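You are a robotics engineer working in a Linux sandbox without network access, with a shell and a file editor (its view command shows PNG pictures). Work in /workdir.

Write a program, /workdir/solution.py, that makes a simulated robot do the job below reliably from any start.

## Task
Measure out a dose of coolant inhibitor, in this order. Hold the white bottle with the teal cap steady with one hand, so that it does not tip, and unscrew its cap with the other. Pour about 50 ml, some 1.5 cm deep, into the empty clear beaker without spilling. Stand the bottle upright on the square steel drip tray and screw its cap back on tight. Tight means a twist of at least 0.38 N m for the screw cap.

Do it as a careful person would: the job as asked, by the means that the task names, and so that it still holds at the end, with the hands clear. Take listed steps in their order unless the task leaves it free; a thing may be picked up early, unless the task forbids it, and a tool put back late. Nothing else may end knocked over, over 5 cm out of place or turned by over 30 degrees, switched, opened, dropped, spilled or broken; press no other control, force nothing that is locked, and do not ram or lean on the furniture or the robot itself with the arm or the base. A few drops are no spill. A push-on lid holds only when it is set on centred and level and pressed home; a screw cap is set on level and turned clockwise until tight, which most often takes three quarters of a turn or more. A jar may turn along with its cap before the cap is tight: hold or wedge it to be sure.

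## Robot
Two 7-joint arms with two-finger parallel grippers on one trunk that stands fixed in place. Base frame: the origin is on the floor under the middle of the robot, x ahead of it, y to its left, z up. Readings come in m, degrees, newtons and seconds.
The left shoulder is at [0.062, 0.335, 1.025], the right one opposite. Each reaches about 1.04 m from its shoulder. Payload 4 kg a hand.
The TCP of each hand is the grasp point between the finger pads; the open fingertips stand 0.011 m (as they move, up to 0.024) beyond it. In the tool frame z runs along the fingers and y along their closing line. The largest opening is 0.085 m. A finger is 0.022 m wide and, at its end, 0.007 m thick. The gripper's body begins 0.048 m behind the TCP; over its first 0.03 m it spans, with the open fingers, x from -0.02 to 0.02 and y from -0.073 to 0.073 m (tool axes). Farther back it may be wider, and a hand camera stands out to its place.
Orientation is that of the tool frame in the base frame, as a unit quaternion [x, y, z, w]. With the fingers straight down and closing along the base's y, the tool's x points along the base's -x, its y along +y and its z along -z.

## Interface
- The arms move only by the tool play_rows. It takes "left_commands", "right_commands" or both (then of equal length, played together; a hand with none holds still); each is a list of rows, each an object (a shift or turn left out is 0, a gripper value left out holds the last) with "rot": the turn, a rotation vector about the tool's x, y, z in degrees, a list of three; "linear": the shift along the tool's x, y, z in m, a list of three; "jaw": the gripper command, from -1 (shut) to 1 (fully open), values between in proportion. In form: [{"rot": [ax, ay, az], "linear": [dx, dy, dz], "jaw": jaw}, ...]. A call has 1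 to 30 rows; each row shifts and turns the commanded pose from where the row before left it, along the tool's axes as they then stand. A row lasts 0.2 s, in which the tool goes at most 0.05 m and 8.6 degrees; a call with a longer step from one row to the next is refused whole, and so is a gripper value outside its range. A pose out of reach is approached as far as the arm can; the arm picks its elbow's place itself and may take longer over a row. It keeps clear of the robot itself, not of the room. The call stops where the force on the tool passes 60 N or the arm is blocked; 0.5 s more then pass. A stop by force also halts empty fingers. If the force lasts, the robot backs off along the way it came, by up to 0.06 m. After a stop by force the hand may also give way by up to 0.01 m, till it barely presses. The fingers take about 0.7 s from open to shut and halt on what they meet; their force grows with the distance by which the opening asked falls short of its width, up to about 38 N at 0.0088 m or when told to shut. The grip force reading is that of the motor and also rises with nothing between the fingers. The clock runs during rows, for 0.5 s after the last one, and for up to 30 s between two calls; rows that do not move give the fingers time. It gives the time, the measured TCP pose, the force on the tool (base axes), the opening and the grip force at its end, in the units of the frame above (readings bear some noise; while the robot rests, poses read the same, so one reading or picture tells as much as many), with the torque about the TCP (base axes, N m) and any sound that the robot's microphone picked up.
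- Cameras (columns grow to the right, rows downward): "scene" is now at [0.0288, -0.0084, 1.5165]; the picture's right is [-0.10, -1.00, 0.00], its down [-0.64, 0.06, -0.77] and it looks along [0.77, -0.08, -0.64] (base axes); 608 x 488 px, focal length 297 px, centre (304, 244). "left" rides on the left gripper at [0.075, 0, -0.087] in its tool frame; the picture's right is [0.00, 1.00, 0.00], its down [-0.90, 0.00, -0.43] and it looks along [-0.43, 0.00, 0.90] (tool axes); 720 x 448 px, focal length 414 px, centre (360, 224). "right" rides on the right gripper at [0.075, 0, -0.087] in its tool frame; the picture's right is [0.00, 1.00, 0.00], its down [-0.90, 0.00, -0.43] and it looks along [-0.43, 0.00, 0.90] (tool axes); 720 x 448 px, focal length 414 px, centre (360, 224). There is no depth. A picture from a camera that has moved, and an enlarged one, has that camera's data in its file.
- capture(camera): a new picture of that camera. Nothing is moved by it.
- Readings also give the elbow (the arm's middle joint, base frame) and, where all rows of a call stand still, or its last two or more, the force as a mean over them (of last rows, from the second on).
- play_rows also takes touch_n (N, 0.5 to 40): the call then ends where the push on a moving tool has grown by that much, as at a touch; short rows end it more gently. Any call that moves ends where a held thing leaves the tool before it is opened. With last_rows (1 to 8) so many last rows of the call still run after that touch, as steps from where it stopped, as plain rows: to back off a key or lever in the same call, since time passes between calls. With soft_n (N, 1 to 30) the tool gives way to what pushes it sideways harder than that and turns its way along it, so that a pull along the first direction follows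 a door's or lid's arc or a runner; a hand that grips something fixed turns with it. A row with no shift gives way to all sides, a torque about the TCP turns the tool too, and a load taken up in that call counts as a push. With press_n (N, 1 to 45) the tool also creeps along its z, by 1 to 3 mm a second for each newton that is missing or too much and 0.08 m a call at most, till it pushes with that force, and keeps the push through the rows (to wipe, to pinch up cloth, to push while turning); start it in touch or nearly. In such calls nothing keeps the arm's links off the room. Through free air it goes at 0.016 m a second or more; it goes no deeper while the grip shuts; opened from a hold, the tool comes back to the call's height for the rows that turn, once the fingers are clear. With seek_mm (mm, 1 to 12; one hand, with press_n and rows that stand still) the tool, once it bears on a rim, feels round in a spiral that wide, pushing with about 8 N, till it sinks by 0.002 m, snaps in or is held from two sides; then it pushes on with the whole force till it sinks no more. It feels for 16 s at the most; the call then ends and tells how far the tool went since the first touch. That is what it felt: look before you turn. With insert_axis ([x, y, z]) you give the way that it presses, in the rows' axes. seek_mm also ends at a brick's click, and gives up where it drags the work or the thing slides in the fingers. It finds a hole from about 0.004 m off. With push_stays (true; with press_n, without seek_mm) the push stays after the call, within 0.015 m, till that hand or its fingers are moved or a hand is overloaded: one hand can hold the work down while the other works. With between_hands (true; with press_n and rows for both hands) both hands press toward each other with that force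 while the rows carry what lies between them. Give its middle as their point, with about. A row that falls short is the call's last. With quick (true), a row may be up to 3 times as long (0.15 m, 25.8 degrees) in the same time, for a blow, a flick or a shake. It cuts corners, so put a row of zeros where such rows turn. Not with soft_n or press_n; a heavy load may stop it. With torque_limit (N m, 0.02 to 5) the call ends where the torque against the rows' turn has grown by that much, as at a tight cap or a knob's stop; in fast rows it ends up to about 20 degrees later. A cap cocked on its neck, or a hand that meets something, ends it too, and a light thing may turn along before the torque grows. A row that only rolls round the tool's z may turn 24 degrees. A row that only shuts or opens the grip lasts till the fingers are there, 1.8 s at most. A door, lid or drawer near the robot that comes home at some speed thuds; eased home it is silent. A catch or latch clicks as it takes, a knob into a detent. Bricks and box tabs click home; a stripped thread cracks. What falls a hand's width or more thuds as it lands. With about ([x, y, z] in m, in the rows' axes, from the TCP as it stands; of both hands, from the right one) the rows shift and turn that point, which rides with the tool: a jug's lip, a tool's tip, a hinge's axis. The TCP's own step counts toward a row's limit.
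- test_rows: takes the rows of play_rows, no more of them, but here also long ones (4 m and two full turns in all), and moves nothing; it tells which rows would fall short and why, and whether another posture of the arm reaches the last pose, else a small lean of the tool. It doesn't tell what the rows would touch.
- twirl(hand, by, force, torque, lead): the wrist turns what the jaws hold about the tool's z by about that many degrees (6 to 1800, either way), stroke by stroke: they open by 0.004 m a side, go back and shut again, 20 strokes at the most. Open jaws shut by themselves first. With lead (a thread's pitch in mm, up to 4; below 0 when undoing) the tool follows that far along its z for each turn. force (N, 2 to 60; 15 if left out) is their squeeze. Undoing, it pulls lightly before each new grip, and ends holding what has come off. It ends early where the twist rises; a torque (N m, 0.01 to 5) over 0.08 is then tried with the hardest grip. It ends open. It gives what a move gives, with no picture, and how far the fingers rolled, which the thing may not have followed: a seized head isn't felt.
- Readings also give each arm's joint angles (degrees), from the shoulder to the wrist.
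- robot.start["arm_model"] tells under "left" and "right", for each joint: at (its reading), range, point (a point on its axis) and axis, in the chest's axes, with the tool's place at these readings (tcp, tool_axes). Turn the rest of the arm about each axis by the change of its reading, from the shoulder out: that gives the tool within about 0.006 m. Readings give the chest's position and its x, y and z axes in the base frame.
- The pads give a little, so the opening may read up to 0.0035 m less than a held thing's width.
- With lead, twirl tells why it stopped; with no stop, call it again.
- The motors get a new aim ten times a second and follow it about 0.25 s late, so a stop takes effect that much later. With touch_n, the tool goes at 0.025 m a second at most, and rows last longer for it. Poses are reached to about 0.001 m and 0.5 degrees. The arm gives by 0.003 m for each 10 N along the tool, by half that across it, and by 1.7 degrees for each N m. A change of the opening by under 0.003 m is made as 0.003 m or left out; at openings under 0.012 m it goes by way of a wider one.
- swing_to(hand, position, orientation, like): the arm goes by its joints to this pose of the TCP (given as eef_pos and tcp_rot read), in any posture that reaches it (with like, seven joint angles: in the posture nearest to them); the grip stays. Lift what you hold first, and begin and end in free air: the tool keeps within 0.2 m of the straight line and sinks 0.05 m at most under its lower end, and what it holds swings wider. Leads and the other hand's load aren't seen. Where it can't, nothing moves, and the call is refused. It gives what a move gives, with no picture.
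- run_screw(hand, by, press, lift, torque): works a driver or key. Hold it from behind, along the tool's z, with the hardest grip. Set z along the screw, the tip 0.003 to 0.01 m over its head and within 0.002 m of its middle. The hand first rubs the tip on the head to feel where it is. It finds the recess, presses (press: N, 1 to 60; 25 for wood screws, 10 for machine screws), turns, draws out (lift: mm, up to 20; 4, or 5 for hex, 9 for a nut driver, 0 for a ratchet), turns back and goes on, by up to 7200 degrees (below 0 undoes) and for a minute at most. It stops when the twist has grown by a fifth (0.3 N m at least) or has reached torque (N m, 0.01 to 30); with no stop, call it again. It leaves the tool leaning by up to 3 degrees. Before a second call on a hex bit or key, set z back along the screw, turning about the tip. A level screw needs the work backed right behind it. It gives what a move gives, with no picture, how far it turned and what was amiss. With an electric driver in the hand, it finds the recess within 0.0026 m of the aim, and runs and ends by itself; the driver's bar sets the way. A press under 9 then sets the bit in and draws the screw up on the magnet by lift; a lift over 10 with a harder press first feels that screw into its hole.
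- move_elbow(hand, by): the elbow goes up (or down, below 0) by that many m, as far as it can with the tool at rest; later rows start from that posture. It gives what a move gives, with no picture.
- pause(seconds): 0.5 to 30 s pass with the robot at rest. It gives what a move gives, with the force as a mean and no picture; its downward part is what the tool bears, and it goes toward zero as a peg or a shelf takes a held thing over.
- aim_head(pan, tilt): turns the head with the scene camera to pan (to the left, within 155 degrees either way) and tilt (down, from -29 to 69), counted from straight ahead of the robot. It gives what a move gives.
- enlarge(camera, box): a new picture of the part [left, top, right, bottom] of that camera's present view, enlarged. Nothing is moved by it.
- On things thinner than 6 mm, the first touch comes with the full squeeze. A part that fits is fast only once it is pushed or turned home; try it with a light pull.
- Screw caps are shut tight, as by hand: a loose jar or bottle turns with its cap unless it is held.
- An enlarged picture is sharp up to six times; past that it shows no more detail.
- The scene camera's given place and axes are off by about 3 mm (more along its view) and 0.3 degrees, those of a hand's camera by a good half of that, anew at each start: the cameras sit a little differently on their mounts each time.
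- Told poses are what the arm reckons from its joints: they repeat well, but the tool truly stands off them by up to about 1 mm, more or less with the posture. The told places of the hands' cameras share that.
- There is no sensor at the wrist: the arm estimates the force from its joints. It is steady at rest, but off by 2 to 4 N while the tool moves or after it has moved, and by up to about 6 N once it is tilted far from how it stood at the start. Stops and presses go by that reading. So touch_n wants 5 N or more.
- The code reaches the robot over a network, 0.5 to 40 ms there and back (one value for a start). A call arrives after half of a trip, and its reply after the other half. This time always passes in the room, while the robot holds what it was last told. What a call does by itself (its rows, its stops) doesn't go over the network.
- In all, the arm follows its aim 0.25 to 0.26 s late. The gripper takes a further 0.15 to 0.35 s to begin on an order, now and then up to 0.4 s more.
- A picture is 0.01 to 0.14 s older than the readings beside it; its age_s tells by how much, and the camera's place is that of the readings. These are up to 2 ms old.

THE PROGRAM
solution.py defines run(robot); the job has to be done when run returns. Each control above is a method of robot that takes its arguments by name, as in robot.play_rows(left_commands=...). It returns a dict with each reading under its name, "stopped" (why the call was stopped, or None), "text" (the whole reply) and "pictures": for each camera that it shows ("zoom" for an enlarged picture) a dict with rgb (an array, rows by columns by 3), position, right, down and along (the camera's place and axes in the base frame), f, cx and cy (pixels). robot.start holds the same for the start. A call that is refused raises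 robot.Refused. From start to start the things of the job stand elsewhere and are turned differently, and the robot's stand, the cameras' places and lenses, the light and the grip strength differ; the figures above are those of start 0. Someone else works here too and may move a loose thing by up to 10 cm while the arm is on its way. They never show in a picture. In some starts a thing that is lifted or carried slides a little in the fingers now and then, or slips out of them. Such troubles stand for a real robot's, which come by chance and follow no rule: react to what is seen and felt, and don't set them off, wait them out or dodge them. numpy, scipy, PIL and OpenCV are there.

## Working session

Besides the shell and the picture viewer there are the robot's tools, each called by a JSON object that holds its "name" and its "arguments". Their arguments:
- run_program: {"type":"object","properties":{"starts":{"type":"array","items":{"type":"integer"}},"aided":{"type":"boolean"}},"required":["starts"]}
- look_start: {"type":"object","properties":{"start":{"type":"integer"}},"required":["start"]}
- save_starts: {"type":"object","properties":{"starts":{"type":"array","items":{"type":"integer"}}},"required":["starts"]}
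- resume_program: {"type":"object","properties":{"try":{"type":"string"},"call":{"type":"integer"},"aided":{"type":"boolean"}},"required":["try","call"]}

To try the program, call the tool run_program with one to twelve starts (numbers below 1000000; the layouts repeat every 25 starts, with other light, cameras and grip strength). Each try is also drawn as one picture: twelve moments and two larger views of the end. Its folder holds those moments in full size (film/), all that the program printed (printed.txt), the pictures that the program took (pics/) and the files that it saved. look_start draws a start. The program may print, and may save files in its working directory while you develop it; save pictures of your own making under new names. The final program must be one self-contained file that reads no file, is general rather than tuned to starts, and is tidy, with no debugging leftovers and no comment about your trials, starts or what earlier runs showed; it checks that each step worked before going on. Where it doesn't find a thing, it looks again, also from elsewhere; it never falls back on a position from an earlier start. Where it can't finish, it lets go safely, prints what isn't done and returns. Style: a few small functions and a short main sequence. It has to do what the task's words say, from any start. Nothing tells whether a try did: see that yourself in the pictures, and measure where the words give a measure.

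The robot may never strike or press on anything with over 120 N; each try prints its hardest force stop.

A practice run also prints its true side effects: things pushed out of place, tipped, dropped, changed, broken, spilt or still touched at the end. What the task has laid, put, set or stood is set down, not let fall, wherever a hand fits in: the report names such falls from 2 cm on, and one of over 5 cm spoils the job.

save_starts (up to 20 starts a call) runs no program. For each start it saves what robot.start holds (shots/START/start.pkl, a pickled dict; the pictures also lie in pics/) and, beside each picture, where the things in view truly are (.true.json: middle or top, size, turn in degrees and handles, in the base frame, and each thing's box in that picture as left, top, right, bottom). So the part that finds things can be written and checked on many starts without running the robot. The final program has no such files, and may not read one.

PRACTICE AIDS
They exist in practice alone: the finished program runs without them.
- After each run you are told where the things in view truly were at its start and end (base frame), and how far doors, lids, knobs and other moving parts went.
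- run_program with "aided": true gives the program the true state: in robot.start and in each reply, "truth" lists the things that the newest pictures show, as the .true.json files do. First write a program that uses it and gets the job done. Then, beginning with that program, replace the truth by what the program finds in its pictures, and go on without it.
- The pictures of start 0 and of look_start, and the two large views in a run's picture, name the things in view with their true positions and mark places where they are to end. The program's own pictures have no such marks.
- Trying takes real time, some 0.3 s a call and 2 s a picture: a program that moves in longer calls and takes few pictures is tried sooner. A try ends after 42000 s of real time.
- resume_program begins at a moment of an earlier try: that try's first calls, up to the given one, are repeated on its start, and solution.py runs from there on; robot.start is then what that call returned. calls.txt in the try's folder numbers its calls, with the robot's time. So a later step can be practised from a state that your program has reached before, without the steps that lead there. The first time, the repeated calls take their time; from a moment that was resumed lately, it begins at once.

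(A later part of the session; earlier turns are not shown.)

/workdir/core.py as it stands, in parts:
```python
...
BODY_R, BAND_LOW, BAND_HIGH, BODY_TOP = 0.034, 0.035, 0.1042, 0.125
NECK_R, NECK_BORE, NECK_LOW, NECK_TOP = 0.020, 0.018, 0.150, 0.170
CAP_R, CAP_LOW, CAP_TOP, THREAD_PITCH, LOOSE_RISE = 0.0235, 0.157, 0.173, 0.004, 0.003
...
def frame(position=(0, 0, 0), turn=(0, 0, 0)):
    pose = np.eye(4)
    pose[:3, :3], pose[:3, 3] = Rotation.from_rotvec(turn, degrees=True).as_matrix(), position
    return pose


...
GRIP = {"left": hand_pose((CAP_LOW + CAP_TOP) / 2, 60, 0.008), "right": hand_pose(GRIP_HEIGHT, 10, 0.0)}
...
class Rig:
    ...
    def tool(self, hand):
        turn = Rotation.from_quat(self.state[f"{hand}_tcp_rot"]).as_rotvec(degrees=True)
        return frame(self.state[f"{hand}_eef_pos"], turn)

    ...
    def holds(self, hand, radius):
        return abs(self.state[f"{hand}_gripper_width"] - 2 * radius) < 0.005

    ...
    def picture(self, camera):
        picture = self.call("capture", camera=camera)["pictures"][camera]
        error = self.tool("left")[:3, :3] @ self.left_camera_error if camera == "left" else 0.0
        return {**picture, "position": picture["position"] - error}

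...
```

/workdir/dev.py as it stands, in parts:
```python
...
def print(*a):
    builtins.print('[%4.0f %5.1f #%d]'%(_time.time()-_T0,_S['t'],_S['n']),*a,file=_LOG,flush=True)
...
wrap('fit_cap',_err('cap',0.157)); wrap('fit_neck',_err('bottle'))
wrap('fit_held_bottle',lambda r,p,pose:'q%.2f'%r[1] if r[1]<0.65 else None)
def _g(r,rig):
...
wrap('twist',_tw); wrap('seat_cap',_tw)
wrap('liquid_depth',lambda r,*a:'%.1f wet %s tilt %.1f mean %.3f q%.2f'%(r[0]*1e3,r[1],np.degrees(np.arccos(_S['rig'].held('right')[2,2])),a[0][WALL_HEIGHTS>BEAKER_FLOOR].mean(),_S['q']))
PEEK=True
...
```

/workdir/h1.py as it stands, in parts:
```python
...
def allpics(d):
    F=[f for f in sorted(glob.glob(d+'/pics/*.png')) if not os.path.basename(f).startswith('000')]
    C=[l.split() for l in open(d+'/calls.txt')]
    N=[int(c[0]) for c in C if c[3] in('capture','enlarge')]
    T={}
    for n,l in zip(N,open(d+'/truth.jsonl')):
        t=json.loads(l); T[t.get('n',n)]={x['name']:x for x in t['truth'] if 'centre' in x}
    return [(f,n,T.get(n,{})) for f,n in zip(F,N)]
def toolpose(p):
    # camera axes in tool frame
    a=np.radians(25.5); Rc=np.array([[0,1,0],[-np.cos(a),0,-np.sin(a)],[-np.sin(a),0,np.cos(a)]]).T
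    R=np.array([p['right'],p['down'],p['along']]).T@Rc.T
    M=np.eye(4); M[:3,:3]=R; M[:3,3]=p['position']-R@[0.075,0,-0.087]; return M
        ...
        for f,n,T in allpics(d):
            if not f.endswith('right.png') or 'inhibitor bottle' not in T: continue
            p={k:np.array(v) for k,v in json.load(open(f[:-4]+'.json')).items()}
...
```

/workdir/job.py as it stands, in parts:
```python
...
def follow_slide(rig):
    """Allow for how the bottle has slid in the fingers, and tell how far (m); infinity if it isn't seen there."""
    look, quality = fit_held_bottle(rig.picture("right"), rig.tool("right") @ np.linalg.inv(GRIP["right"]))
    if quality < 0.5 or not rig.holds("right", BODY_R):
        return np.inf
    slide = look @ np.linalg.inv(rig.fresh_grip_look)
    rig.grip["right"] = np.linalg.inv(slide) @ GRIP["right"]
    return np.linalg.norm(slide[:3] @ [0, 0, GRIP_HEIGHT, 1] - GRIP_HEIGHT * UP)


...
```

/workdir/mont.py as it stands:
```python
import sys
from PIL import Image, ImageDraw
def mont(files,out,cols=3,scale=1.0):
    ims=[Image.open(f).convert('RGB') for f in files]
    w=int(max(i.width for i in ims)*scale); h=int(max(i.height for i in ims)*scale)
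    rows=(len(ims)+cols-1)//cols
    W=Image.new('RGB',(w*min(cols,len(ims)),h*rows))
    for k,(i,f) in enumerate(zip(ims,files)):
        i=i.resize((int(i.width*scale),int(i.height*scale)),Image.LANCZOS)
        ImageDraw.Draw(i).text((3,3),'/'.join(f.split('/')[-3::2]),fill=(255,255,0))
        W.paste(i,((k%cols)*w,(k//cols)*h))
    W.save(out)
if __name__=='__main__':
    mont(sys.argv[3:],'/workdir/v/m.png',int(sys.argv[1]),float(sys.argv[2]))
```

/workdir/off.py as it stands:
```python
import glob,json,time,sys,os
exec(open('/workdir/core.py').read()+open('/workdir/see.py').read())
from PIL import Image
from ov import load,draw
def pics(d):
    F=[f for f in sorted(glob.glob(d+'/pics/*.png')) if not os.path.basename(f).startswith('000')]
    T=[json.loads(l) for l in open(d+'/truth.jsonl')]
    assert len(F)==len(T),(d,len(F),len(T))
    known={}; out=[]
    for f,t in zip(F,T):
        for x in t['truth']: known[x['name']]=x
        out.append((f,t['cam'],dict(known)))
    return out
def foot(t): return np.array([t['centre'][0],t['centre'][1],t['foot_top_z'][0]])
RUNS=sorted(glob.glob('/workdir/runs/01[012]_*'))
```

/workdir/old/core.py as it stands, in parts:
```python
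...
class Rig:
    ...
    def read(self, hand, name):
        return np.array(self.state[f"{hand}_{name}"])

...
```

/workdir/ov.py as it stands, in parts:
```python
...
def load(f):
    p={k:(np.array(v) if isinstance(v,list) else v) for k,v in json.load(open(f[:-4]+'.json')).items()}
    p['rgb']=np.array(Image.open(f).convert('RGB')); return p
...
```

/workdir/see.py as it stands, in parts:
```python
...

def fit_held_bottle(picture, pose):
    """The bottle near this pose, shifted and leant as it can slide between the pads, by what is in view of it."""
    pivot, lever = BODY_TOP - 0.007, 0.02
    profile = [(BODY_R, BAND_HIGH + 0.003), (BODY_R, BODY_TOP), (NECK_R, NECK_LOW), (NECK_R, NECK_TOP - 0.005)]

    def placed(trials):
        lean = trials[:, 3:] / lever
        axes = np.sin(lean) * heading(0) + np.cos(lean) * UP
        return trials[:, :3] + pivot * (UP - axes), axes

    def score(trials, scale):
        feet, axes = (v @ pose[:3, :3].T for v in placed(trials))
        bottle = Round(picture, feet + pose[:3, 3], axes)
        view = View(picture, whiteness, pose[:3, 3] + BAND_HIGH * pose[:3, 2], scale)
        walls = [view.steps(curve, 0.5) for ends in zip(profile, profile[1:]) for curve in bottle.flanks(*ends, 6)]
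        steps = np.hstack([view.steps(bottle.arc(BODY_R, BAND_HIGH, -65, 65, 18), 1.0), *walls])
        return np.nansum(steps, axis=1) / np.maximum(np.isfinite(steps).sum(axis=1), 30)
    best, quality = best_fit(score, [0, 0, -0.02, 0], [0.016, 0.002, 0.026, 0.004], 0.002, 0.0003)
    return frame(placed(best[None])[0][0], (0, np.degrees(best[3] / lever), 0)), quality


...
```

{"name": "run_program", "arguments": {"starts": [11,13,14,15,16,18,19,21,23,24,4,20], "aided": true}}

```text
start 11: the program ran to its end; ended at 219 s after 147 calls; force stops 0; side effects: none; picture: runs/016_start11/film.png
truly, at the start (base frame, m): inhibitor bottle middle [0.813, 0.005, 0.945], turned -30.0 degrees; clean beaker middle [0.789, -0.14, 0.908], turned 161.0 degrees; drip tray top [0.776, 0.387, 0.867], turned 112.0 degrees
truly, at the end (base frame, m): inhibitor bottle middle [0.752, 0.355, 0.953], turned 5.0 degrees; clean beaker middle [0.789, -0.14, 0.908], turned 161.0 degrees; drip tray top [0.776, 0.387, 0.867], turned 112.0 degrees; screw cap middle [0.752, 0.355, 1.033], turned 131.0 degrees; insulated screwdriver middle [0.9, -0.601, 0.874], turned -90.0 degrees
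truly, parts that move: relay tester test button slides from 0 (shut) to 4 (open) mm: -0 at the start, -0 to -0 on the way, -0 at the end; relay tester volts dial turns from 0 (shut) to 140 (open) degrees: 0 at the start, 0 to 0 on the way, 0 at the end; relay tester power switch turns from 0 (shut) to 50 (open) degrees: -0 at the start, -0 to -0 on the way, -0 at the end; fuse tester power switch turns from 0 (shut) to 50 (open) degrees: -0 at the start, -0 to -0 on the way, -0 at the end; fuse tester test button slides from 0 (shut) to 4 (open) mm: -0 at the start, -0 to -0 on the way, -0 at the end; marker printer power switch turns from 0 (shut) to 50 (open) degrees: -0 at the start, -0 to -0 on the way, -0 at the end; lug press ram slides from 0 (shut) to 80 (open) mm: -0 at the start, -0 to -0 on the way, -0 at the end

start 13: the program ran to its end; ended at 211 s after 141 calls; force stops 0; side effects: none; picture: runs/016_start13/film.png
truly, at the start (base frame, m): inhibitor bottle middle [0.708, 0.03, 0.945], turned -85.0 degrees; clean beaker middle [0.715, -0.139, 0.908], turned -69.0 degrees; drip tray top [0.761, 0.27, 0.867], turned -32.0 degrees; screw cap middle [0.708, 0.03, 1.025], turned -85.0 degrees
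truly, at the end (base frame, m): inhibitor bottle middle [0.729, 0.246, 0.953], turned -76.0 degrees; clean beaker middle [0.715, -0.139, 0.908], turned -69.0 degrees; drip tray top [0.761, 0.27, 0.867], turned -32.0 degrees; screw cap middle [0.729, 0.246, 1.033], turned 75.0 degrees
truly, parts that move: relay tester test button slides from 0 (shut) to 4 (open) mm: -0 at the start, -0 to -0 on the way, -0 at the end; relay tester volts dial turns from 0 (shut) to 140 (open) degrees: 0 at the start, 0 to 0 on the way, 0 at the end; fuse tester power switch turns from 0 (shut) to 50 (open) degrees: -0 at the start, -0 to -0 on the way, -0 at the end; fuse tester test button slides from 0 (shut) to 4 (open) mm: -0 at the start, -0 to -0 on the way, -0 at the end

start 14: the program ran to its end; ended at 225 s after 150 calls; force stops 0; side effects: none; picture: runs/016_start14/film.png
truly, at the start (base frame, m): inhibitor bottle middle [0.718, -0.165, 0.945], turned 15.0 degrees; clean beaker middle [0.708, -0.384, 0.908], turned 27.0 degrees; drip tray top [0.769, 0.285, 0.867], turned -110.0 degrees; screw cap middle [0.718, -0.165, 1.025], turned 15.0 degrees
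truly, at the end (base frame, m): inhibitor bottle middle [0.738, 0.262, 0.953], turned 34.0 degrees; clean beaker middle [0.708, -0.384, 0.908], turned 27.0 degrees; drip tray top [0.769, 0.285, 0.867], turned -110.0 degrees; screw cap middle [0.738, 0.262, 1.033], turned 158.0 degrees; insulated screwdriver middle [0.9, -0.651, 0.874], turned -90.0 degrees
truly, parts that move: fuse tester power switch turns from 0 (shut) to 50 (open) degrees: -0 at the start, -0 to -0 on the way, -0 at the end; relay tester test button slides from 0 (shut) to 4 (open) mm: -0 at the start, -0 to -0 on the way, -0 at the end; relay tester volts dial turns from 0 (shut) to 140 (open) degrees: 0 at the start, 0 to 0 on the way, 0 at the end; relay tester power switch turns from 0 (shut) to 50 (open) degrees: -0 at the start, -0 to -0 on the way, -0 at the end; fuse tester test button slides from 0 (shut) to 4 (open) mm: -0 at the start, -0 to -0 on the way, -0 at the end; marker printer power switch turns from 0 (shut) to 50 (open) degrees: -0 at the start, -0 to -0 on the way, -0 at the end; lug press ram slides from 0 (shut) to 80 (open) mm: -0 at the start, -0 to -0 on the way, -0 at the end

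start 15: the program ran to its end; ended at 219 s after 145 calls; force stops 0; side effects: none; picture: runs/016_start15/film.png
truly, at the start (base frame, m): inhibitor bottle middle [0.784, -0.059, 0.945], turned -59.0 degrees; clean beaker middle [0.669, -0.382, 0.908], turned -73.0 degrees; drip tray top [0.771, 0.3, 0.867], turned -173.0 degrees; screw cap middle [0.784, -0.059, 1.025], turned -59.0 degrees
truly, at the end (base frame, m): inhibitor bottle middle [0.748, 0.28, 0.953], turned -52.0 degrees; clean beaker middle [0.669, -0.382, 0.908], turned -73.0 degrees; drip tray top [0.771, 0.3, 0.867], turned -173.0 degrees; screw cap middle [0.748, 0.28, 1.033], turned 74.0 degrees; insulated screwdriver middle [0.9, -0.651, 0.874], turned -90.0 degrees
truly, parts that move: relay tester test button slides from 0 (shut) to 4 (open) mm: -0 at the start, -0 to -0 on the way, -0 at the end; fuse tester power switch turns from 0 (shut) to 50 (open) degrees: -0 at the start, -0 to -0 on the way, -0 at the end; relay tester volts dial turns from 0 (shut) to 140 (open) degrees: 0 at the start, 0 to 0 on the way, 0 at the end; relay tester power switch turns from 0 (shut) to 50 (open) degrees: -0 at the start, -0 to -0 on the way, -0 at the end; lug press ram slides from 0 (shut) to 80 (open) mm: -0 at the start, -0 to -0 on the way, -0 at the end

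start 16: the program ran to its end; ended at 193 s after 124 calls; force stops 0; side effects: none; picture: runs/016_start16/film.png
truly, at the start (base frame, m): inhibitor bottle middle [0.649, 0.076, 0.945], turned -93.0 degrees; clean beaker middle [0.715, -0.207, 0.908], turned 143.0 degrees; screw cap middle [0.649, 0.076, 1.025], turned -93.0 degrees
truly, at the end (base frame, m): inhibitor bottle middle [0.698, 0.373, 0.953], turned -87.0 degrees; clean beaker middle [0.715, -0.207, 0.908], turned 143.0 degrees; drip tray top [0.728, 0.398, 0.867], turned -71.0 degrees; screw cap middle [0.698, 0.373, 1.033], turned 38.0 degrees; insulated screwdriver middle [0.9, -0.601, 0.874], turned -90.0 degrees
truly, parts that move: relay tester volts dial turns from 0 (shut) to 140 (open) degrees: 0 at the start, 0 to 0 on the way, 0 at the end; relay tester test button slides from 0 (shut) to 4 (open) mm: -0 at the start, -0 to -0 on the way, -0 at the end; relay tester power switch turns from 0 (shut) to 50 (open) degrees: -0 at the start, -0 to -0 on the way, -0 at the end; fuse tester power switch turns from 0 (shut) to 50 (open) degrees: -0 at the start, -0 to -0 on the way, -0 at the end; fuse tester test button slides from 0 (shut) to 4 (open) mm: -0 at the start, -0 to -0 on the way, -0 at the end

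start 18: the program ran to its end; ended at 275 s after 188 calls; force stops 0; side effects: none; picture: runs/016_start18/film.png
truly, at the start (base frame, m): inhibitor bottle middle [0.708, -0.103, 0.945], turned -77.0 degrees; clean beaker middle [0.712, -0.215, 0.908], turned 104.0 degrees; drip tray top [0.648, 0.206, 0.867], turned -52.0 degrees; screw cap middle [0.708, -0.103, 1.025], turned -77.0 degrees
truly, at the end (base frame, m): inhibitor bottle middle [0.616, 0.174, 0.953], turned 5.0 degrees; clean beaker middle [0.712, -0.215, 0.908], turned 104.0 degrees; drip tray top [0.648, 0.206, 0.867], turned -52.0 degrees; insulated screwdriver middle [0.85, -0.551, 0.874], turned -90.0 degrees; screw cap middle [0.616, 0.174, 1.033], turned 115.0 degrees; terminal block middle [0.93, -0.55, 0.882], turned -90.0 degrees
truly, parts that move: fuse tester power switch turns from 0 (shut) to 50 (open) degrees: -0 at the start, -0 to -0 on the way, -0 at the end; relay tester test button slides from 0 (shut) to 4 (open) mm: -0 at the start, -0 to -0 on the way, -0 at the end; fuse tester test button slides from 0 (shut) to 4 (open) mm: -0 at the start, -0 to -0 on the way, -0 at the end; relay tester volts dial turns from 0 (shut) to 140 (open) degrees: 0 at the start, 0 to 0 on the way, 0 at the end; relay tester power switch turns from 0 (shut) to 50 (open) degrees: -0 at the start, -0 to -0 on the way, -0 at the end; marker printer power switch turns from 0 (shut) to 50 (open) degrees: -0 at the start, -0 to -0 on the way, -0 at the end; marker printer print button slides from 0 (shut) to 4 (open) mm: -0 at the start, -0 to -0 on the way, -0 at the end

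start 19: the program ran to its end; ended at 185 s after 120 calls; force stops 0; side effects: none; picture: runs/016_start19/film.png
truly, at the start (base frame, m): inhibitor bottle middle [0.609, -0.022, 0.945], turned -20.0 degrees; clean beaker middle [0.642, -0.21, 0.908], turned 165.0 degrees; drip tray top [0.664, 0.149, 0.867], turned 171.0 degrees; screw cap middle [0.609, -0.022, 1.025], turned -20.0 degrees; drip tray middle [0.664, 0.149, 0.869], turned 171.0 degrees
truly, at the end (base frame, m): inhibitor bottle middle [0.633, 0.13, 0.953], turned -17.0 degrees; clean beaker middle [0.642, -0.21, 0.908], turned 165.0 degrees; drip tray top [0.664, 0.149, 0.867], turned 171.0 degrees; insulated screwdriver middle [0.85, -0.601, 0.874], turned -90.0 degrees; terminal block middle [0.93, -0.6, 0.882], turned -90.0 degrees
truly, parts that move: relay tester test button slides from 0 (shut) to 4 (open) mm: -0 at the start, -0 to -0 on the way, -0 at the end; relay tester volts dial turns from 0 (shut) to 140 (open) degrees: 0 at the start, 0 to 0 on the way, 0 at the end; fuse tester power switch turns from 0 (shut) to 50 (open) degrees: -0 at the start, -0 to -0 on the way, -0 at the end; fuse tester test button slides from 0 (shut) to 4 (open) mm: -0 at the start, -0 to -0 on the way, -0 at the end; relay tester power switch turns from 0 (shut) to 50 (open) degrees: -0 at the start, -0 to -0 on the way, -0 at the end

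start 21: the program ran to its end; ended at 220 s after 147 calls; force stops 0; side effects: none; picture: runs/016_start21/film.png
truly, at the start (base frame, m): inhibitor bottle middle [0.755, -0.035, 0.945], turned -45.0 degrees; clean beaker middle [0.687, -0.234, 0.908], turned -84.0 degrees; drip tray top [0.774, 0.295, 0.867], turned -70.0 degrees; screw cap middle [0.755, -0.035, 1.025], turned -45.0 degrees
truly, at the end (base frame, m): inhibitor bottle middle [0.746, 0.274, 0.953], turned -24.0 degrees; clean beaker middle [0.687, -0.234, 0.908], turned -84.0 degrees; drip tray top [0.774, 0.295, 0.867], turned -70.0 degrees; screw cap middle [0.746, 0.274, 1.033], turned 102.0 degrees; insulated screwdriver middle [0.9, -0.601, 0.874], turned -90.0 degrees
truly, parts that move: relay tester test button slides from 0 (shut) to 4 (open) mm: -0 at the start, -0 to -0 on the way, -0 at the end; fuse tester power switch turns from 0 (shut) to 50 (open) degrees: -0 at the start, -0 to -0 on the way, -0 at the end; relay tester volts dial turns from 0 (shut) to 140 (open) degrees: 0 at the start, 0 to 0 on the way, 0 at the end; relay tester power switch turns from 0 (shut) to 50 (open) degrees: -0 at the start, -0 to -0 on the way, -0 at the end; fuse tester test button slides from 0 (shut) to 4 (open) mm: -0 at the start, -0 to -0 on the way, -0 at the end; lug press ram slides from 0 (shut) to 80 (open) mm: -0 at the start, -0 to -0 on the way, -0 at the end

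start 23: the program ran to its end; ended at 250 s after 170 calls; force stops 0; side effects: none; picture: runs/016_start23/film.png
truly, at the start (base frame, m): inhibitor bottle middle [0.834, 0.05, 0.945], turned 132.0 degrees; clean beaker middle [0.794, -0.327, 0.908], turned 14.0 degrees; drip tray top [0.744, 0.37, 0.867], turned 18.0 degrees
truly, at the end (base frame, m): inhibitor bottle middle [0.72, 0.346, 0.953], turned 160.0 degrees; clean beaker middle [0.794, -0.327, 0.908], turned 14.0 degrees; drip tray top [0.744, 0.37, 0.867], turned 18.0 degrees; screw cap middle [0.72, 0.346, 1.033], turned -72.0 degrees; insulated screwdriver middle [0.9, -0.601, 0.874], turned -90.0 degrees
truly, parts that move: relay tester test button slides from 0 (shut) to 4 (open) mm: -0 at the start, -0 to -0 on the way, -0 at the end; relay tester volts dial turns from 0 (shut) to 140 (open) degrees: 0 at the start, 0 to 0 on the way, 0 at the end; relay tester power switch turns from 0 (shut) to 50 (open) degrees: -0 at the start, -0 to -0 on the way, -0 at the end; fuse tester power switch turns from 0 (shut) to 50 (open) degrees: -0 at the start, -0 to -0 on the way, -0 at the end; fuse tester test button slides from 0 (shut) to 4 (open) mm: -0 at the start, -0 to -0 on the way, -0 at the end; marker printer power switch turns from 0 (shut) to 50 (open) degrees: -0 at the start, -0 to -0 on the way, -0 at the end; marker printer print button slides from 0 (shut) to 4 (open) mm: -0 at the start, -0 to -0 on the way, -0 at the end; lug press ram slides from 0 (shut) to 80 (open) mm: -0 at the start, -0 to -0 on the way, -0 at the end

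start 24: the program ran to its end; ended at 212 s after 145 calls; force stops 0; side effects: none; picture: runs/016_start24/film.png
truly, at the start (base frame, m): inhibitor bottle middle [0.85, 0.011, 0.945], turned 173.0 degrees; clean beaker middle [0.771, -0.364, 0.908], turned 38.0 degrees; drip tray top [0.747, 0.282, 0.867], turned 65.0 degrees
truly, at the end (base frame, m): inhibitor bottle middle [0.711, 0.253, 0.953], turned -177.0 degrees; clean beaker middle [0.771, -0.364, 0.908], turned 38.0 degrees; drip tray top [0.747, 0.282, 0.867], turned 65.0 degrees; screw cap middle [0.711, 0.253, 1.033], turned -50.0 degrees; insulated screwdriver middle [0.9, -0.601, 0.874], turned -90.0 degrees
truly, parts that move: relay tester test button slides from 0 (shut) to 4 (open) mm: -0 at the start, -0 to -0 on the way, -0 at the end; relay tester volts dial turns from 0 (shut) to 140 (open) degrees: 0 at the start, 0 to 0 on the way, 0 at the end; fuse tester power switch turns from 0 (shut) to 50 (open) degrees: -0 at the start, -0 to -0 on the way, -0 at the end; relay tester power switch turns from 0 (shut) to 50 (open) degrees: -0 at the start, -0 to -0 on the way, -0 at the end; fuse tester test button slides from 0 (shut) to 4 (open) mm: -0 at the start, -0 to -0 on the way, -0 at the end; marker printer power switch turns from 0 (shut) to 50 (open) degrees: -0 at the start, -0 to -0 on the way, -0 at the end; marker printer print button slides from 0 (shut) to 4 (open) mm: -0 at the start, -0 to -0 on the way, -0 at the end

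start 4: the program ran to its end; ended at 189 s after 124 calls; force stops 0; side effects: none; picture: runs/016_start4/film.png
truly, at the start (base frame, m): inhibitor bottle middle [0.656, 0.005, 0.945], turned 46.0 degrees; clean beaker middle [0.778, -0.108, 0.908], turned -144.0 degrees; drip tray top [0.74, 0.333, 0.867], turned 34.0 degrees; screw cap middle [0.656, 0.005, 1.025], turned 46.0 degrees
truly, at the end (base frame, m): inhibitor bottle middle [0.723, 0.315, 0.953], turned 57.0 degrees; clean beaker middle [0.778, -0.108, 0.908], turned -144.0 degrees; drip tray top [0.74, 0.333, 0.867], turned 34.0 degrees; screw cap middle [0.723, 0.315, 1.033], turned -177.0 degrees; insulated screwdriver middle [0.9, -0.551, 0.874], turned -90.0 degrees
truly, parts that move: relay tester test button slides from 0 (shut) to 4 (open) mm: -0 at the start, -0 to -0 on the way, -0 at the end; fuse tester power switch turns from 0 (shut) to 50 (open) degrees: -0 at the start, -0 to -0 on the way, -0 at the end; fuse tester test button slides from 0 (shut) to 4 (open) mm: -0 at the start, -0 to -0 on the way, -0 at the end; marker printer power switch turns from 0 (shut) to 50 (open) degrees: -0 at the start, -0 to -0 on the way, -0 at the end; relay tester power switch turns from 0 (shut) to 50 (open) degrees: -0 at the start, -0 to -0 on the way, -0 at the end; relay tester volts dial turns from 0 (shut) to 140 (open) degrees: 0 at the start, 0 to 0 on the way, 0 at the end

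start 20: the program ran to its end; ended at 189 s after 123 calls; force stops 0; side effects: none; picture: runs/016_start20/film.png
truly, at the start (base frame, m): inhibitor bottle middle [0.756, 0.174, 0.945], turned 171.0 degrees; clean beaker middle [0.742, 0.004, 0.908], turned -131.0 degrees; drip tray top [0.642, 0.377, 0.867], turned 172.0 degrees
truly, at the end (base frame, m): inhibitor bottle middle [0.626, 0.353, 0.953], turned -160.0 degrees; clean beaker middle [0.742, 0.004, 0.908], turned -131.0 degrees; drip tray top [0.642, 0.377, 0.867], turned 172.0 degrees; screw cap middle [0.626, 0.353, 1.033], turned -50.0 degrees; insulated screwdriver middle [0.85, -0.601, 0.874], turned -90.0 degrees; drip tray middle [0.642, 0.377, 0.869], turned 172.0 degrees; terminal block middle [0.93, -0.6, 0.882], turned -90.0 degrees
truly, parts that move: relay tester volts dial turns from 0 (shut) to 140 (open) degrees: 0 at the start, 0 to 0 on the way, 0 at the end; relay tester power switch turns from 0 (shut) to 50 (open) degrees: -0 at the start, -0 to -0 on the way, -0 at the end; relay tester test button slides from 0 (shut) to 4 (open) mm: -0 at the start, -0 to -0 on the way, -0 at the end; fuse tester power switch turns from 0 (shut) to 50 (open) degrees: -0 at the start, -0 to -0 on the way, -0 at the end; fuse tester test button slides from 0 (shut) to 4 (open) mm: -0 at the start, -0 to -0 on the way, -0 at the end
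```

```bash
cd /workdir
cat > sm.py <<'E'
import sys,glob,re
def summ(d,full=False):
    L=open(d+'/log.txt').read().split('\n'); o=[]; dep=[]; tw=[]; hi=None
    for l in L:
        m=re.match(r'\[ *(\d+) +([\d.]+) #(\d+)\] (.*)',l)
        if not m:
            if 'Traceback' in l or 'Error' in l: o.append(l)
            continue
        n,t=m.group(3),m.group(4); real=m.group(1)
        if t.startswith('liquid_depth'):
            w=t.split()
            if w[3]=='True' or float(w[1])>0 or float(w[8][1:])<0.4 or full: dep.append('%s:%s%s%s'%(w[5],w[1],'' if w[3]=='True' else '-',' '+w[8] if float(w[8][1:])<0.6 else ''))
        elif t.startswith('stroke_ends'): hi=[float(v) for v in re.findall(r'-?\d+',t)]; tw.append('|')
        elif t.startswith('twist'): a=float(re.search(r'az(-?[\d.]+)',t).group(1)); tw.append('%.0f'%(hi[1]-a))
        elif t.startswith('follow_slide'): o.append('#%s '%n+re.sub(r' err.*','',t)[7:] if not full else t)
        elif t.startswith('lower'): o.append('#%s '%n+t)
        elif t.startswith('line_up'): o.append('az%.0f'%float(t.split()[2]))
        elif any(k in t for k in('RAISED','Trouble','Not done','dose stands','MOVED','close_in False','fit_held')): o.append('#%s '%n+t[:110])
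        elif t.strip().startswith('!') and 'as much as was asked' not in t and 'torque grew' not in t: o.append('#%s '%n+t.strip()[:150])
        elif t.startswith('fit_'):
            q=float(re.search(r'q(-?[\d.]+)',t).group(1)); k=t.split()[0]
            if q<{'fit_cap':.6,'fit_neck':.7,'fit_bottle':.68,'fit_beaker':.6,'fit_tray':.62}[k] and 'moved  err' not in t: o.append('#%s %s q%.2f'%(n,k,q))
    print('==',d[5:],real+'s:','; '.join(o)); print('     strokes',' '.join(tw),' depth',' '.join(dep))
for d in sorted(glob.glob('runs/%s_*'%sys.argv[1]),key=lambda d:int(d.split('start')[1])): summ(d,len(sys.argv)>2)
E
python sm.py 016
```

```text
== 016_start4 387s: az14; #63 slide 1.6 slide [-1.1, -1.3, 1.0] lean 0.7 tilt 40; #78 slide 5.5 slide [-1.2, 0.4, -5.1] lean -0.7 tilt 2; #82 lower right dz 1.3; #94 lower left dz -0.0
     strokes | 0 0 0 0 | 96 96 81 2  depth 
== 016_start11 430s: #27 fit_beaker q-0.02; #38 lower right dz 0.3; az11; #105 lower right dz 1.4; #117 lower left dz 11.9
     strokes | -1 -1 -1 -0 | 96 96 86 3  depth 
== 016_start13 419s: #50 slide 22.3 slide [-0.6, 0.1, -22.2] lean -0.9 tilt 1; #51 lower right dz 0.4; #54 fit_beaker q0.04; #70 slide 0.6 slide [0.7, -0.5, -0.1] lean -0.4 tilt 0; az11; #96 slide 3.4 slide [1.7, -0.2, -3.2] lean -2.3 tilt 2; #100 lower right dz 0.9; #111 lower left dz 3.5
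     strokes | 0 0 0 0 | 96 96 74 4  depth 
== 016_start14 457s: #28 fit_beaker q-0.09; #40 lower right dz -1.1; az0; #108 lower right dz 0.2; #120 lower left dz 1.4
     strokes | -0 -0 -0 -1 | 96 96 80 3  depth 
== 016_start15 450s: #36 lower right dz -1.0; az0; #104 lower right dz 0.3; #115 lower left dz 2.1
     strokes | -1 -0 -1 -0 | 96 96 87 2  depth 
== 016_start16 370s: az6; #83 lower right dz 1.1; #94 lower left dz 0.3
     strokes | -0 -1 -0 -0 | 96 96 81 4  depth 
== 016_start18 586s: #20 slide 19.5 slide [3.3, -0.0, -19.4] lean -1.3 tilt 1; #21 lower right dz 0.5; #25 fit_bottle q0.20; #40 slide 0.6 slide [0.6, -0.1, -0.4] lean -0.2 tilt 0; #45 fit_beaker q-0.09; #55 lower right dz -0.1; #92 slide 20.7 slide [2.0, 0.0, -20.7] lean -1.6 tilt 1; #93 lower right dz 0.4; #96 fit_beaker q-0.03; #112 slide 0.6 slide [-1.2, 0.4, 0.3] lean 0.7 tilt 1; #119 slide 3.4 slide [0.7, 0.7, -3.1] lean -1.4 tilt 1; az5; #138 slide 9.9 slide [3.5, -0.1, -9.4] lean -4.8 tilt 4; #142 lower right dz 2.9; #154 lower left dz 1.8
     strokes | -0 0 0 0 | 96 96 71 10 2  depth 
== 016_start19 352s: az4; #61 slide 2.0 slide [0.2, -0.2, 1.8] lean -1.1 tilt 40; #76 slide 0.5 slide [1.5, -0.1, 0.4] lean -1.3 tilt 0; #80 lower right dz 0.5; #91 lower left dz 0.9
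     strokes | -0 -0 -0 -0 | 96 96 80 3  depth 
== 016_start20 360s: az22; #63 fit_held_bottle q0.59; #66 fit_held_bottle q0.62; #82 lower right dz 1.3; #93 lower left dz 1.4
     strokes | -0 0 0 -0 | 96 96 82 2  depth 
== 016_start21 454s: #27 fit_beaker q-0.00; #34 slide 8.5 slide [2.8, 0.5, -8.2] lean -3.8 tilt 4; #38 lower right dz 0.4; #75 slide 0.2 slide [-0.1, 0.2, -0.1] lean 0.2 tilt 0; #82 slide 2.6 slide [0.3, -0.6, -2.5] lean -0.7 tilt 1; az3; #105 lower right dz 1.6; #117 lower left dz 1.2
     strokes | -1 -1 -1 -0 | 96 96 78 3  depth 
== 016_start23 498s: #23 fit_held_bottle q0.52; #23 slide 25.3 slide [40.4, -0.1, -14.7] lean -21.2 tilt 22; #24 lower right dz 3.7; #27 fit_beaker q0.01; #44 slide 0.3 slide [0.9, 0.2, -0.1] lean -0.5 tilt 1; #49 fit_beaker q0.00; #61 lower right dz 0.9; az0; #109 slide 2.1 slide [1.2, -0.1, -2.1] lean -1.4 tilt 40; #125 slide 10.0 slide [2.3, 0.1, -9.6] lean -3.9 tilt 3; #129 lower right dz 2.5; #140 lower left dz 1.3
     strokes | -0 -0 -0 -1 | 96 96 80 2  depth 
== 016_start24 421s: #28 fit_beaker q0.58; #36 lower right dz -0.2; az0; #104 lower right dz 0.6; #115 lower left dz -0.2
     strokes | -0 -1 -0 -0 | 96 96 70 7  depth 
```

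```bash
cd /workdir && grep -E "#(11[0-9]|12[0-2])\]|cap-b" runs/016_start11/log.txt | tail -16 | cut -c1-200; grep -E "#(1[89]|2[0-9]|3[0-9])\]" runs/016_start23/log.txt | cut -c1-200; cat > pc.py <<'E'
import sys,glob,os
from mont import mont
def pic(d,n):
    F=[f for f in sorted(glob.glob(d+'/pics/*.png')) if not os.path.basename(f).startswith('000')]
    N=[int(l.split()[0]) for l in open(d+'/calls.txt') if l.split()[3] in('capture','enlarge')]
    return min(zip(N,F),key=lambda x:abs(x[0]-n))[1]
if __name__=='__main__':
    fs=[]
    for a in sys.argv[3:]:
        d,ns=a.split(':'); fs+=[pic('runs/'+d,int(n)) for n in ns.split(',')]
    mont(fs,'v/m.png',int(sys.argv[1]),float(sys.argv[2]))
E
python pc.py 3 0.8 016_start23:21,23,27 016_start11:113,120,121 016_start20:60,63,66
```

```text
          cap-b [0.0, 1.0, 5.0] yaw 24.0/-1.0 tilt 0/0 bz 0.86
[ 312 149.6 #110] close_in True r [748.3, 355.3, 866.9] az60.0 F[-2.5, 1.7, 0.8] T[-0.26, 0.02, -0.44] w0.0660 q[22, 88, -68, 43, 36, -4, 36]
[ 312 149.6 #110] == screw the cap on tight
[ 313 149.6 #111] stroke_ends [-46.  50.]
[ 324 154.2 #114] fit_cap [710.0, 310.0, 903.0] q0.86 moved [-0.6, 0.2, 0.4] err [-0.1, -1.1, 1.1]
[ 324 154.2 #114] fit_neck [750.0, 356.0, 867.0] q0.93 moved [2.1, 0.3, 0.0] err [1.4, -0.5, -1.0]
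[ 331 157.5 #116]    ! play_rows stopped in row 5 (left hand): the force on the tool changed by as much as was asked; the commanded pose now li []
[ 334 158.8 #117]    ! play_rows stopped in row 4 (left hand): the force on the tool changed by as much as was asked; the commanded pose now li []
[ 334 158.8 #117] lower left dz 11.9
[ 338 160.8 #120] fit_cap [749.0, 355.0, 871.0] q0.90 moved [-1.2, -0.9, 4.3] err [0.2, -1.4, 0.3]
[ 339 160.8 #121] seat_cap l [750.0, 356.3, 901.6] az49.4 F[-0.9, -0.5, 0.0] T[0.03, -0.1, -0.12] w0.0680 q[17, 42, 20, 48, 11, 73, -55] | R F[-2.2, 1.9, 1.2] T[-0.34, -0.12, -0.45]
          cap-b [0.0, 0.0, 3.0] yaw 51.0/14.0 tilt 0/0 bz 0.868
          cap-b [0.0, 0.0, 2.0] yaw -45.0/14.0 tilt 1/0 bz 0.868
          cap-b [0.0, 0.0, 1.0] yaw -141.0/14.0 tilt 0/0 bz 0.868
          cap-b [-1.0, 1.0, 1.0] yaw 133.0/7.0 tilt 0/0 bz 0.868
          cap-b [-1.0, 1.0, 0.0] yaw 131.0/5.0 tilt 1/1 bz 0.868
[  42  27.6 #19] fit_bottle [833.0, 50.0, 860.0] q0.89 moved [-0.2, -0.1, 0.0] err [-1.5, 0.1, 0.0]
[  46  29.5 #21] close_in True r [831.9, 49.9, 859.6] az40.2 F[-1.5, -0.8, 0.4] T[0.32, 0.03, -0.1] w0.0670 q[7, 65, -23, 78, 31, -37, 0]
[  46  29.5 #21] == bring it in reach of both hands
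[  51  31.5 #23] fit_held_bottle q0.52
[  51  31.5 #23] follow_slide 25.3 slide [40.4, -0.1, -14.7] lean -21.2 tilt 22 err [5.2, 5.5, 1.5]
[  55  33.7 #24]    ! play_rows stopped in row 5 (right hand): the force on the tool changed by as much as was asked; the commanded pose now l []
[  55  33.7 #24] lower right dz 3.7
[  61  37.1 #27] fit_beaker [690.0, -420.0, 860.0] q0.01 moved [-102.6, -94.8, 0.0] err [-103.7, -93.0, 0.0]
[  70  43.0 #30] fit_beaker [793.0, -325.0, 860.0] q0.99 moved  err [-1.1, 1.8, 0.0]
[  71  43.0 #31] fit_bottle [810.0, 34.0, 860.0] q0.90 moved [-21.6, -15.8, 0.0] err [-0.7, 2.2, 0.0]
[  72  43.0 #32] way_in 40
[  79  49.0 #34] fit_bottle [809.0, 33.0, 860.0] q0.91 moved [-1.4, -1.6, 0.0] err [-2.0, 0.5, 0.0]
[  82  50.9 #36] fit_bottle [810.0, 33.0, 860.0] q0.85 moved [0.8, 0.0, 0.0] err [-1.3, 0.5, 0.0]
[  84  52.0 #38] fit_bottle [810.0, 33.0, 860.0] q0.91 moved [0.8, 0.1, 0.0] err [-0.5, 0.7, 0.0]
```

View /workdir/v/m.png

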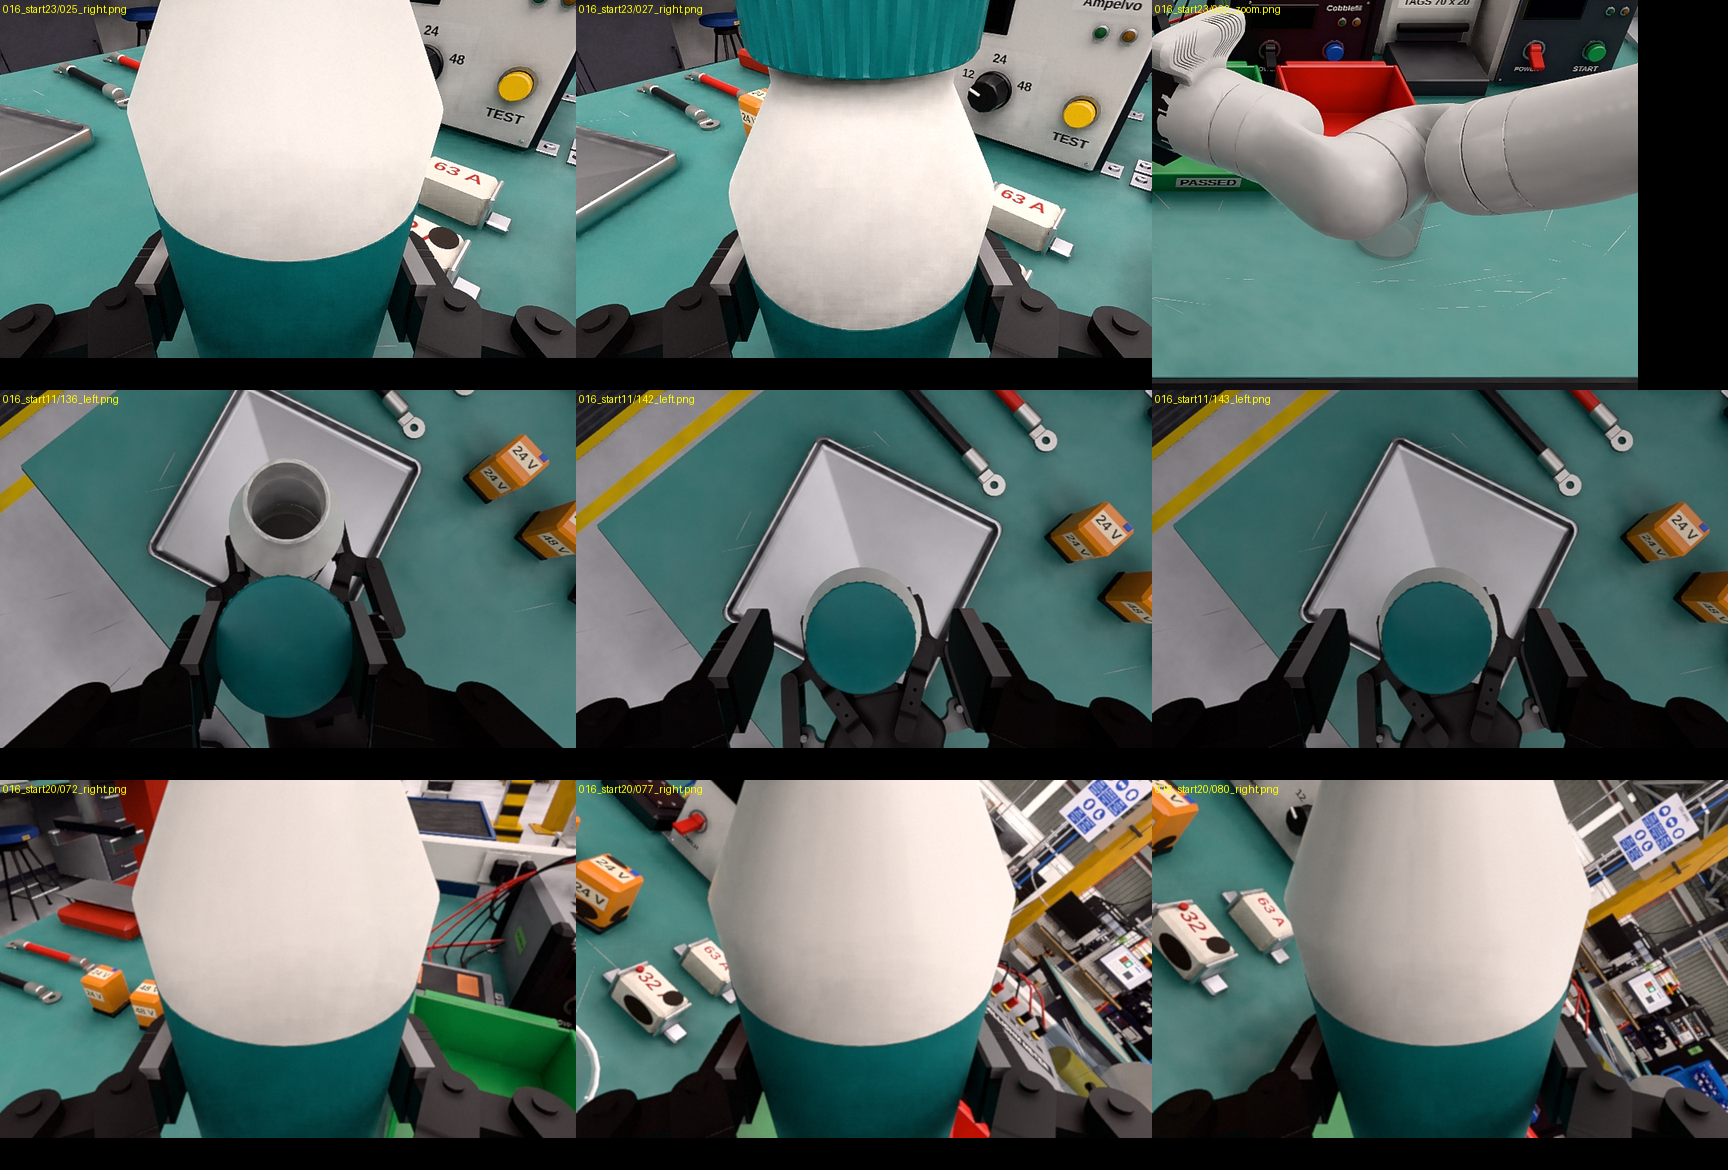

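```bash
cd /workdir && python - <<'E'
s=open('see.py').read()
s=s.replace('def fit_held_bottle(picture, pose):','def fit_held_bottle(picture, pose, bare_neck=False):')
s=s.replace('''    profile = [(BODY_R, BAND_HIGH + 0.003), (BODY_R, BODY_TOP), (NECK_R, NECK_LOW), (NECK_R, NECK_TOP - 0.005)]
''','''    profile = [(BODY_R, BAND_HIGH + 0.003), (BODY_R, BODY_TOP), (NECK_R, NECK_LOW)]
    profile += [(NECK_R, NECK_TOP - 0.005)] if bare_neck else []
''')
s=s.replace("np.isfinite(steps).sum(axis=1), 30)","np.isfinite(steps).sum(axis=1), 24)")
open('see.py','w').write(s)
s=open('job.py').read()
s=s.replace('''    look, quality = fit_held_bottle(rig.picture("right"), rig.tool("right") @ np.linalg.inv(GRIP["right"]))
''','''    unslid = rig.tool("right") @ np.linalg.inv(GRIP["right"])
    look, quality = fit_held_bottle(rig.picture("right"), unslid, bare_neck=rig.holds("left", CAP_R))
''')
open('job.py','w').write(s)
E
sed -i "s/lambda r,p,pose:'q/lambda r,p,pose,**k:'q/" dev.py
cat > h3.py <<'E'
from h1 import *
def collect(pat):
    out=[]
    for d in sorted(glob.glob(pat)):
        bare=False
        for f,n,T in allpics(d):
            if 'screw cap' in T and 'inhibitor bottle' in T: bare=np.linalg.norm(np.subtract(T['screw cap']['centre'],T['inhibitor bottle']['centre']))>0.095
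            if not f.endswith('right.png') or 'inhibitor bottle' not in T: continue
            p={k:np.array(v) for k,v in json.load(open(f[:-4]+'.json')).items()}
            nom=toolpose(p)@np.linalg.inv(GRIP['right']); b=T['inhibitor bottle']
            c=(np.linalg.inv(nom)@np.r_[b['centre'],1])[:3]-[0,0,.085]
            if abs(c[0])<0.025 and abs(c[1])<0.01 and -0.07<c[2]<0.01: out.append((f,n,c,b['tilt'],nom,bare))
    return out
def one(a):
    f,n,c,t,nom,bare=a
    return (*a,*fit_held_bottle(load(f),nom,bare))
if __name__=='__main__':
    from multiprocessing import Pool
    H=[h for pat in sys.argv[1:] for h in collect(pat)]
    R=Pool(2).map(one,H); last=None; Q=[]
    for f,n,c,t,nom,bare,M,q in R:
        d=f.split('/')[1]; cen=(M@[0,0,.085,1])[:3]-[0,0,.085]
        if d!=last: base=cen-c; l0=np.degrees(M[0,2]); last=d
        e=(cen-c-base)*1e3; Q.append(q)
        tilt=np.degrees(np.arccos(np.clip((nom@M@frame(turn=(0,-l0,0)))[2,2],-1,1)))
        if np.abs(e).max()>2.5 or q<0.62 or c[2]<-0.015 or abs(tilt-t)>2.5: print(f[5:],'bare' if bare else 'cap','true',(c*1e3).round(),t,'| q%.2f'%q,'err',e.round(1),'tilt %.1f'%tilt)
    print(len(R),np.percentile(Q,[0,2,10,50]))
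E
python h3.py 'runs/011*' 'runs/01[346]*'
```

```text
011_start6/pics/024_right.png cap true [  1.  -1. -39.] 0 | q0.86 err [ 1.3 -0.5  0. ] tilt 1.2
011_start6/pics/026_right.png cap true [  1.  -3. -39.] 0 | q0.84 err [ 2.6  0.9 -0.3] tilt 4.7
011_start6/pics/028_right.png cap true [  1.  -2. -39.] 0 | q0.73 err [3.9 0.2 0.1] tilt 8.6
011_start6/pics/031_right.png cap true [  1.  -2. -39.] 0 | q0.71 err [ 4.8  0.6 -0.1] tilt 9.1
011_start7/pics/025_right.png cap true [  5.  -1. -50.] 0 | q0.43 err [1.  0.1 7.3] tilt 2.2
011_start7/pics/027_right.png cap true [  4.  -1. -50.] 0 | q0.40 err [-2.2  0.1  3.3] tilt 3.2
011_start7/pics/029_right.png cap true [  3.  -0. -50.] 0 | q0.43 err [-0.6 -0.8  1. ] tilt 1.5
011_start7/pics/032_right.png cap true [  2.  -1. -50.] 0 | q0.48 err [-0.3 -0.5  0.9] tilt 0.0
013_start6/pics/025_right.png cap true [  6.  -2. -62.] 2 | q0.25 err [-7.   3.1 32. ] tilt 12.9
014_start10/pics/043_right.png cap true [ -6.   1. -15.] 4 | q0.63 err [ 6.8 -0.2  1.8] tilt 21.3
014_start10/pics/162_right.png bare true [ -2.   1. -18.] 2 | q0.75 err [ 1.1 -0.3  0.6] tilt 3.6
014_start17/pics/073_right.png bare true [ -4.  -0. -18.] 0 | q0.78 err [0.7 0.8 0.2] tilt 1.0
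014_start17/pics/135_right.png bare true [ -6.   1. -25.] 3 | q0.81 err [-0.1 -0.4 -0.2] tilt 2.9
014_start20/pics/158_right.png bare true [ -8.  -0. -18.] 4 | q0.75 err [ 0.6 -0.1 -0.4] tilt 4.4
014_start22/pics/096_right.png bare true [ -2.   1. -17.] 2 | q0.70 err [ 0.6 -0.6  0.2] tilt 3.5
014_start22/pics/160_right.png bare true [ -6.   1. -28.] 3 | q0.61 err [ 0.5 -0.1  0.1] tilt 1.2
014_start4/pics/137_right.png bare true [ -5.  -0. -24.] 6 | q0.76 err [-0.   0.5 -0. ] tilt 7.4
016_start13/pics/062_right.png bare true [  1.  -1. -24.] 0 | q0.75 err [0.7 0.2 0.8] tilt 1.0
016_start18/pics/023_right.png cap true [  1.  -1. -21.] 0 | q0.76 err [0.7 0.2 0. ] tilt 0.8
016_start18/pics/111_right.png bare true [ -1.  -0. -21.] 0 | q0.79 err [ 0.3 -0.6 -0. ] tilt 0.8
016_start20/pics/077_right.png bare true [ 3. -1.  0.] 40 | q0.59 err [1.1 1.  0.7] tilt 40.0
016_start20/pics/080_right.png bare true [ 4. -0.  0.] 50 | q0.61 err [-0.2  0.1  0.6] tilt 50.1
016_start23/pics/027_right.png cap true [  3.  -1. -22.] 0 | q0.82 err [0.6 0.7 0.7] tilt 0.9
510 [0.24736184 0.70722969 0.79326608 0.8566206 ]
```

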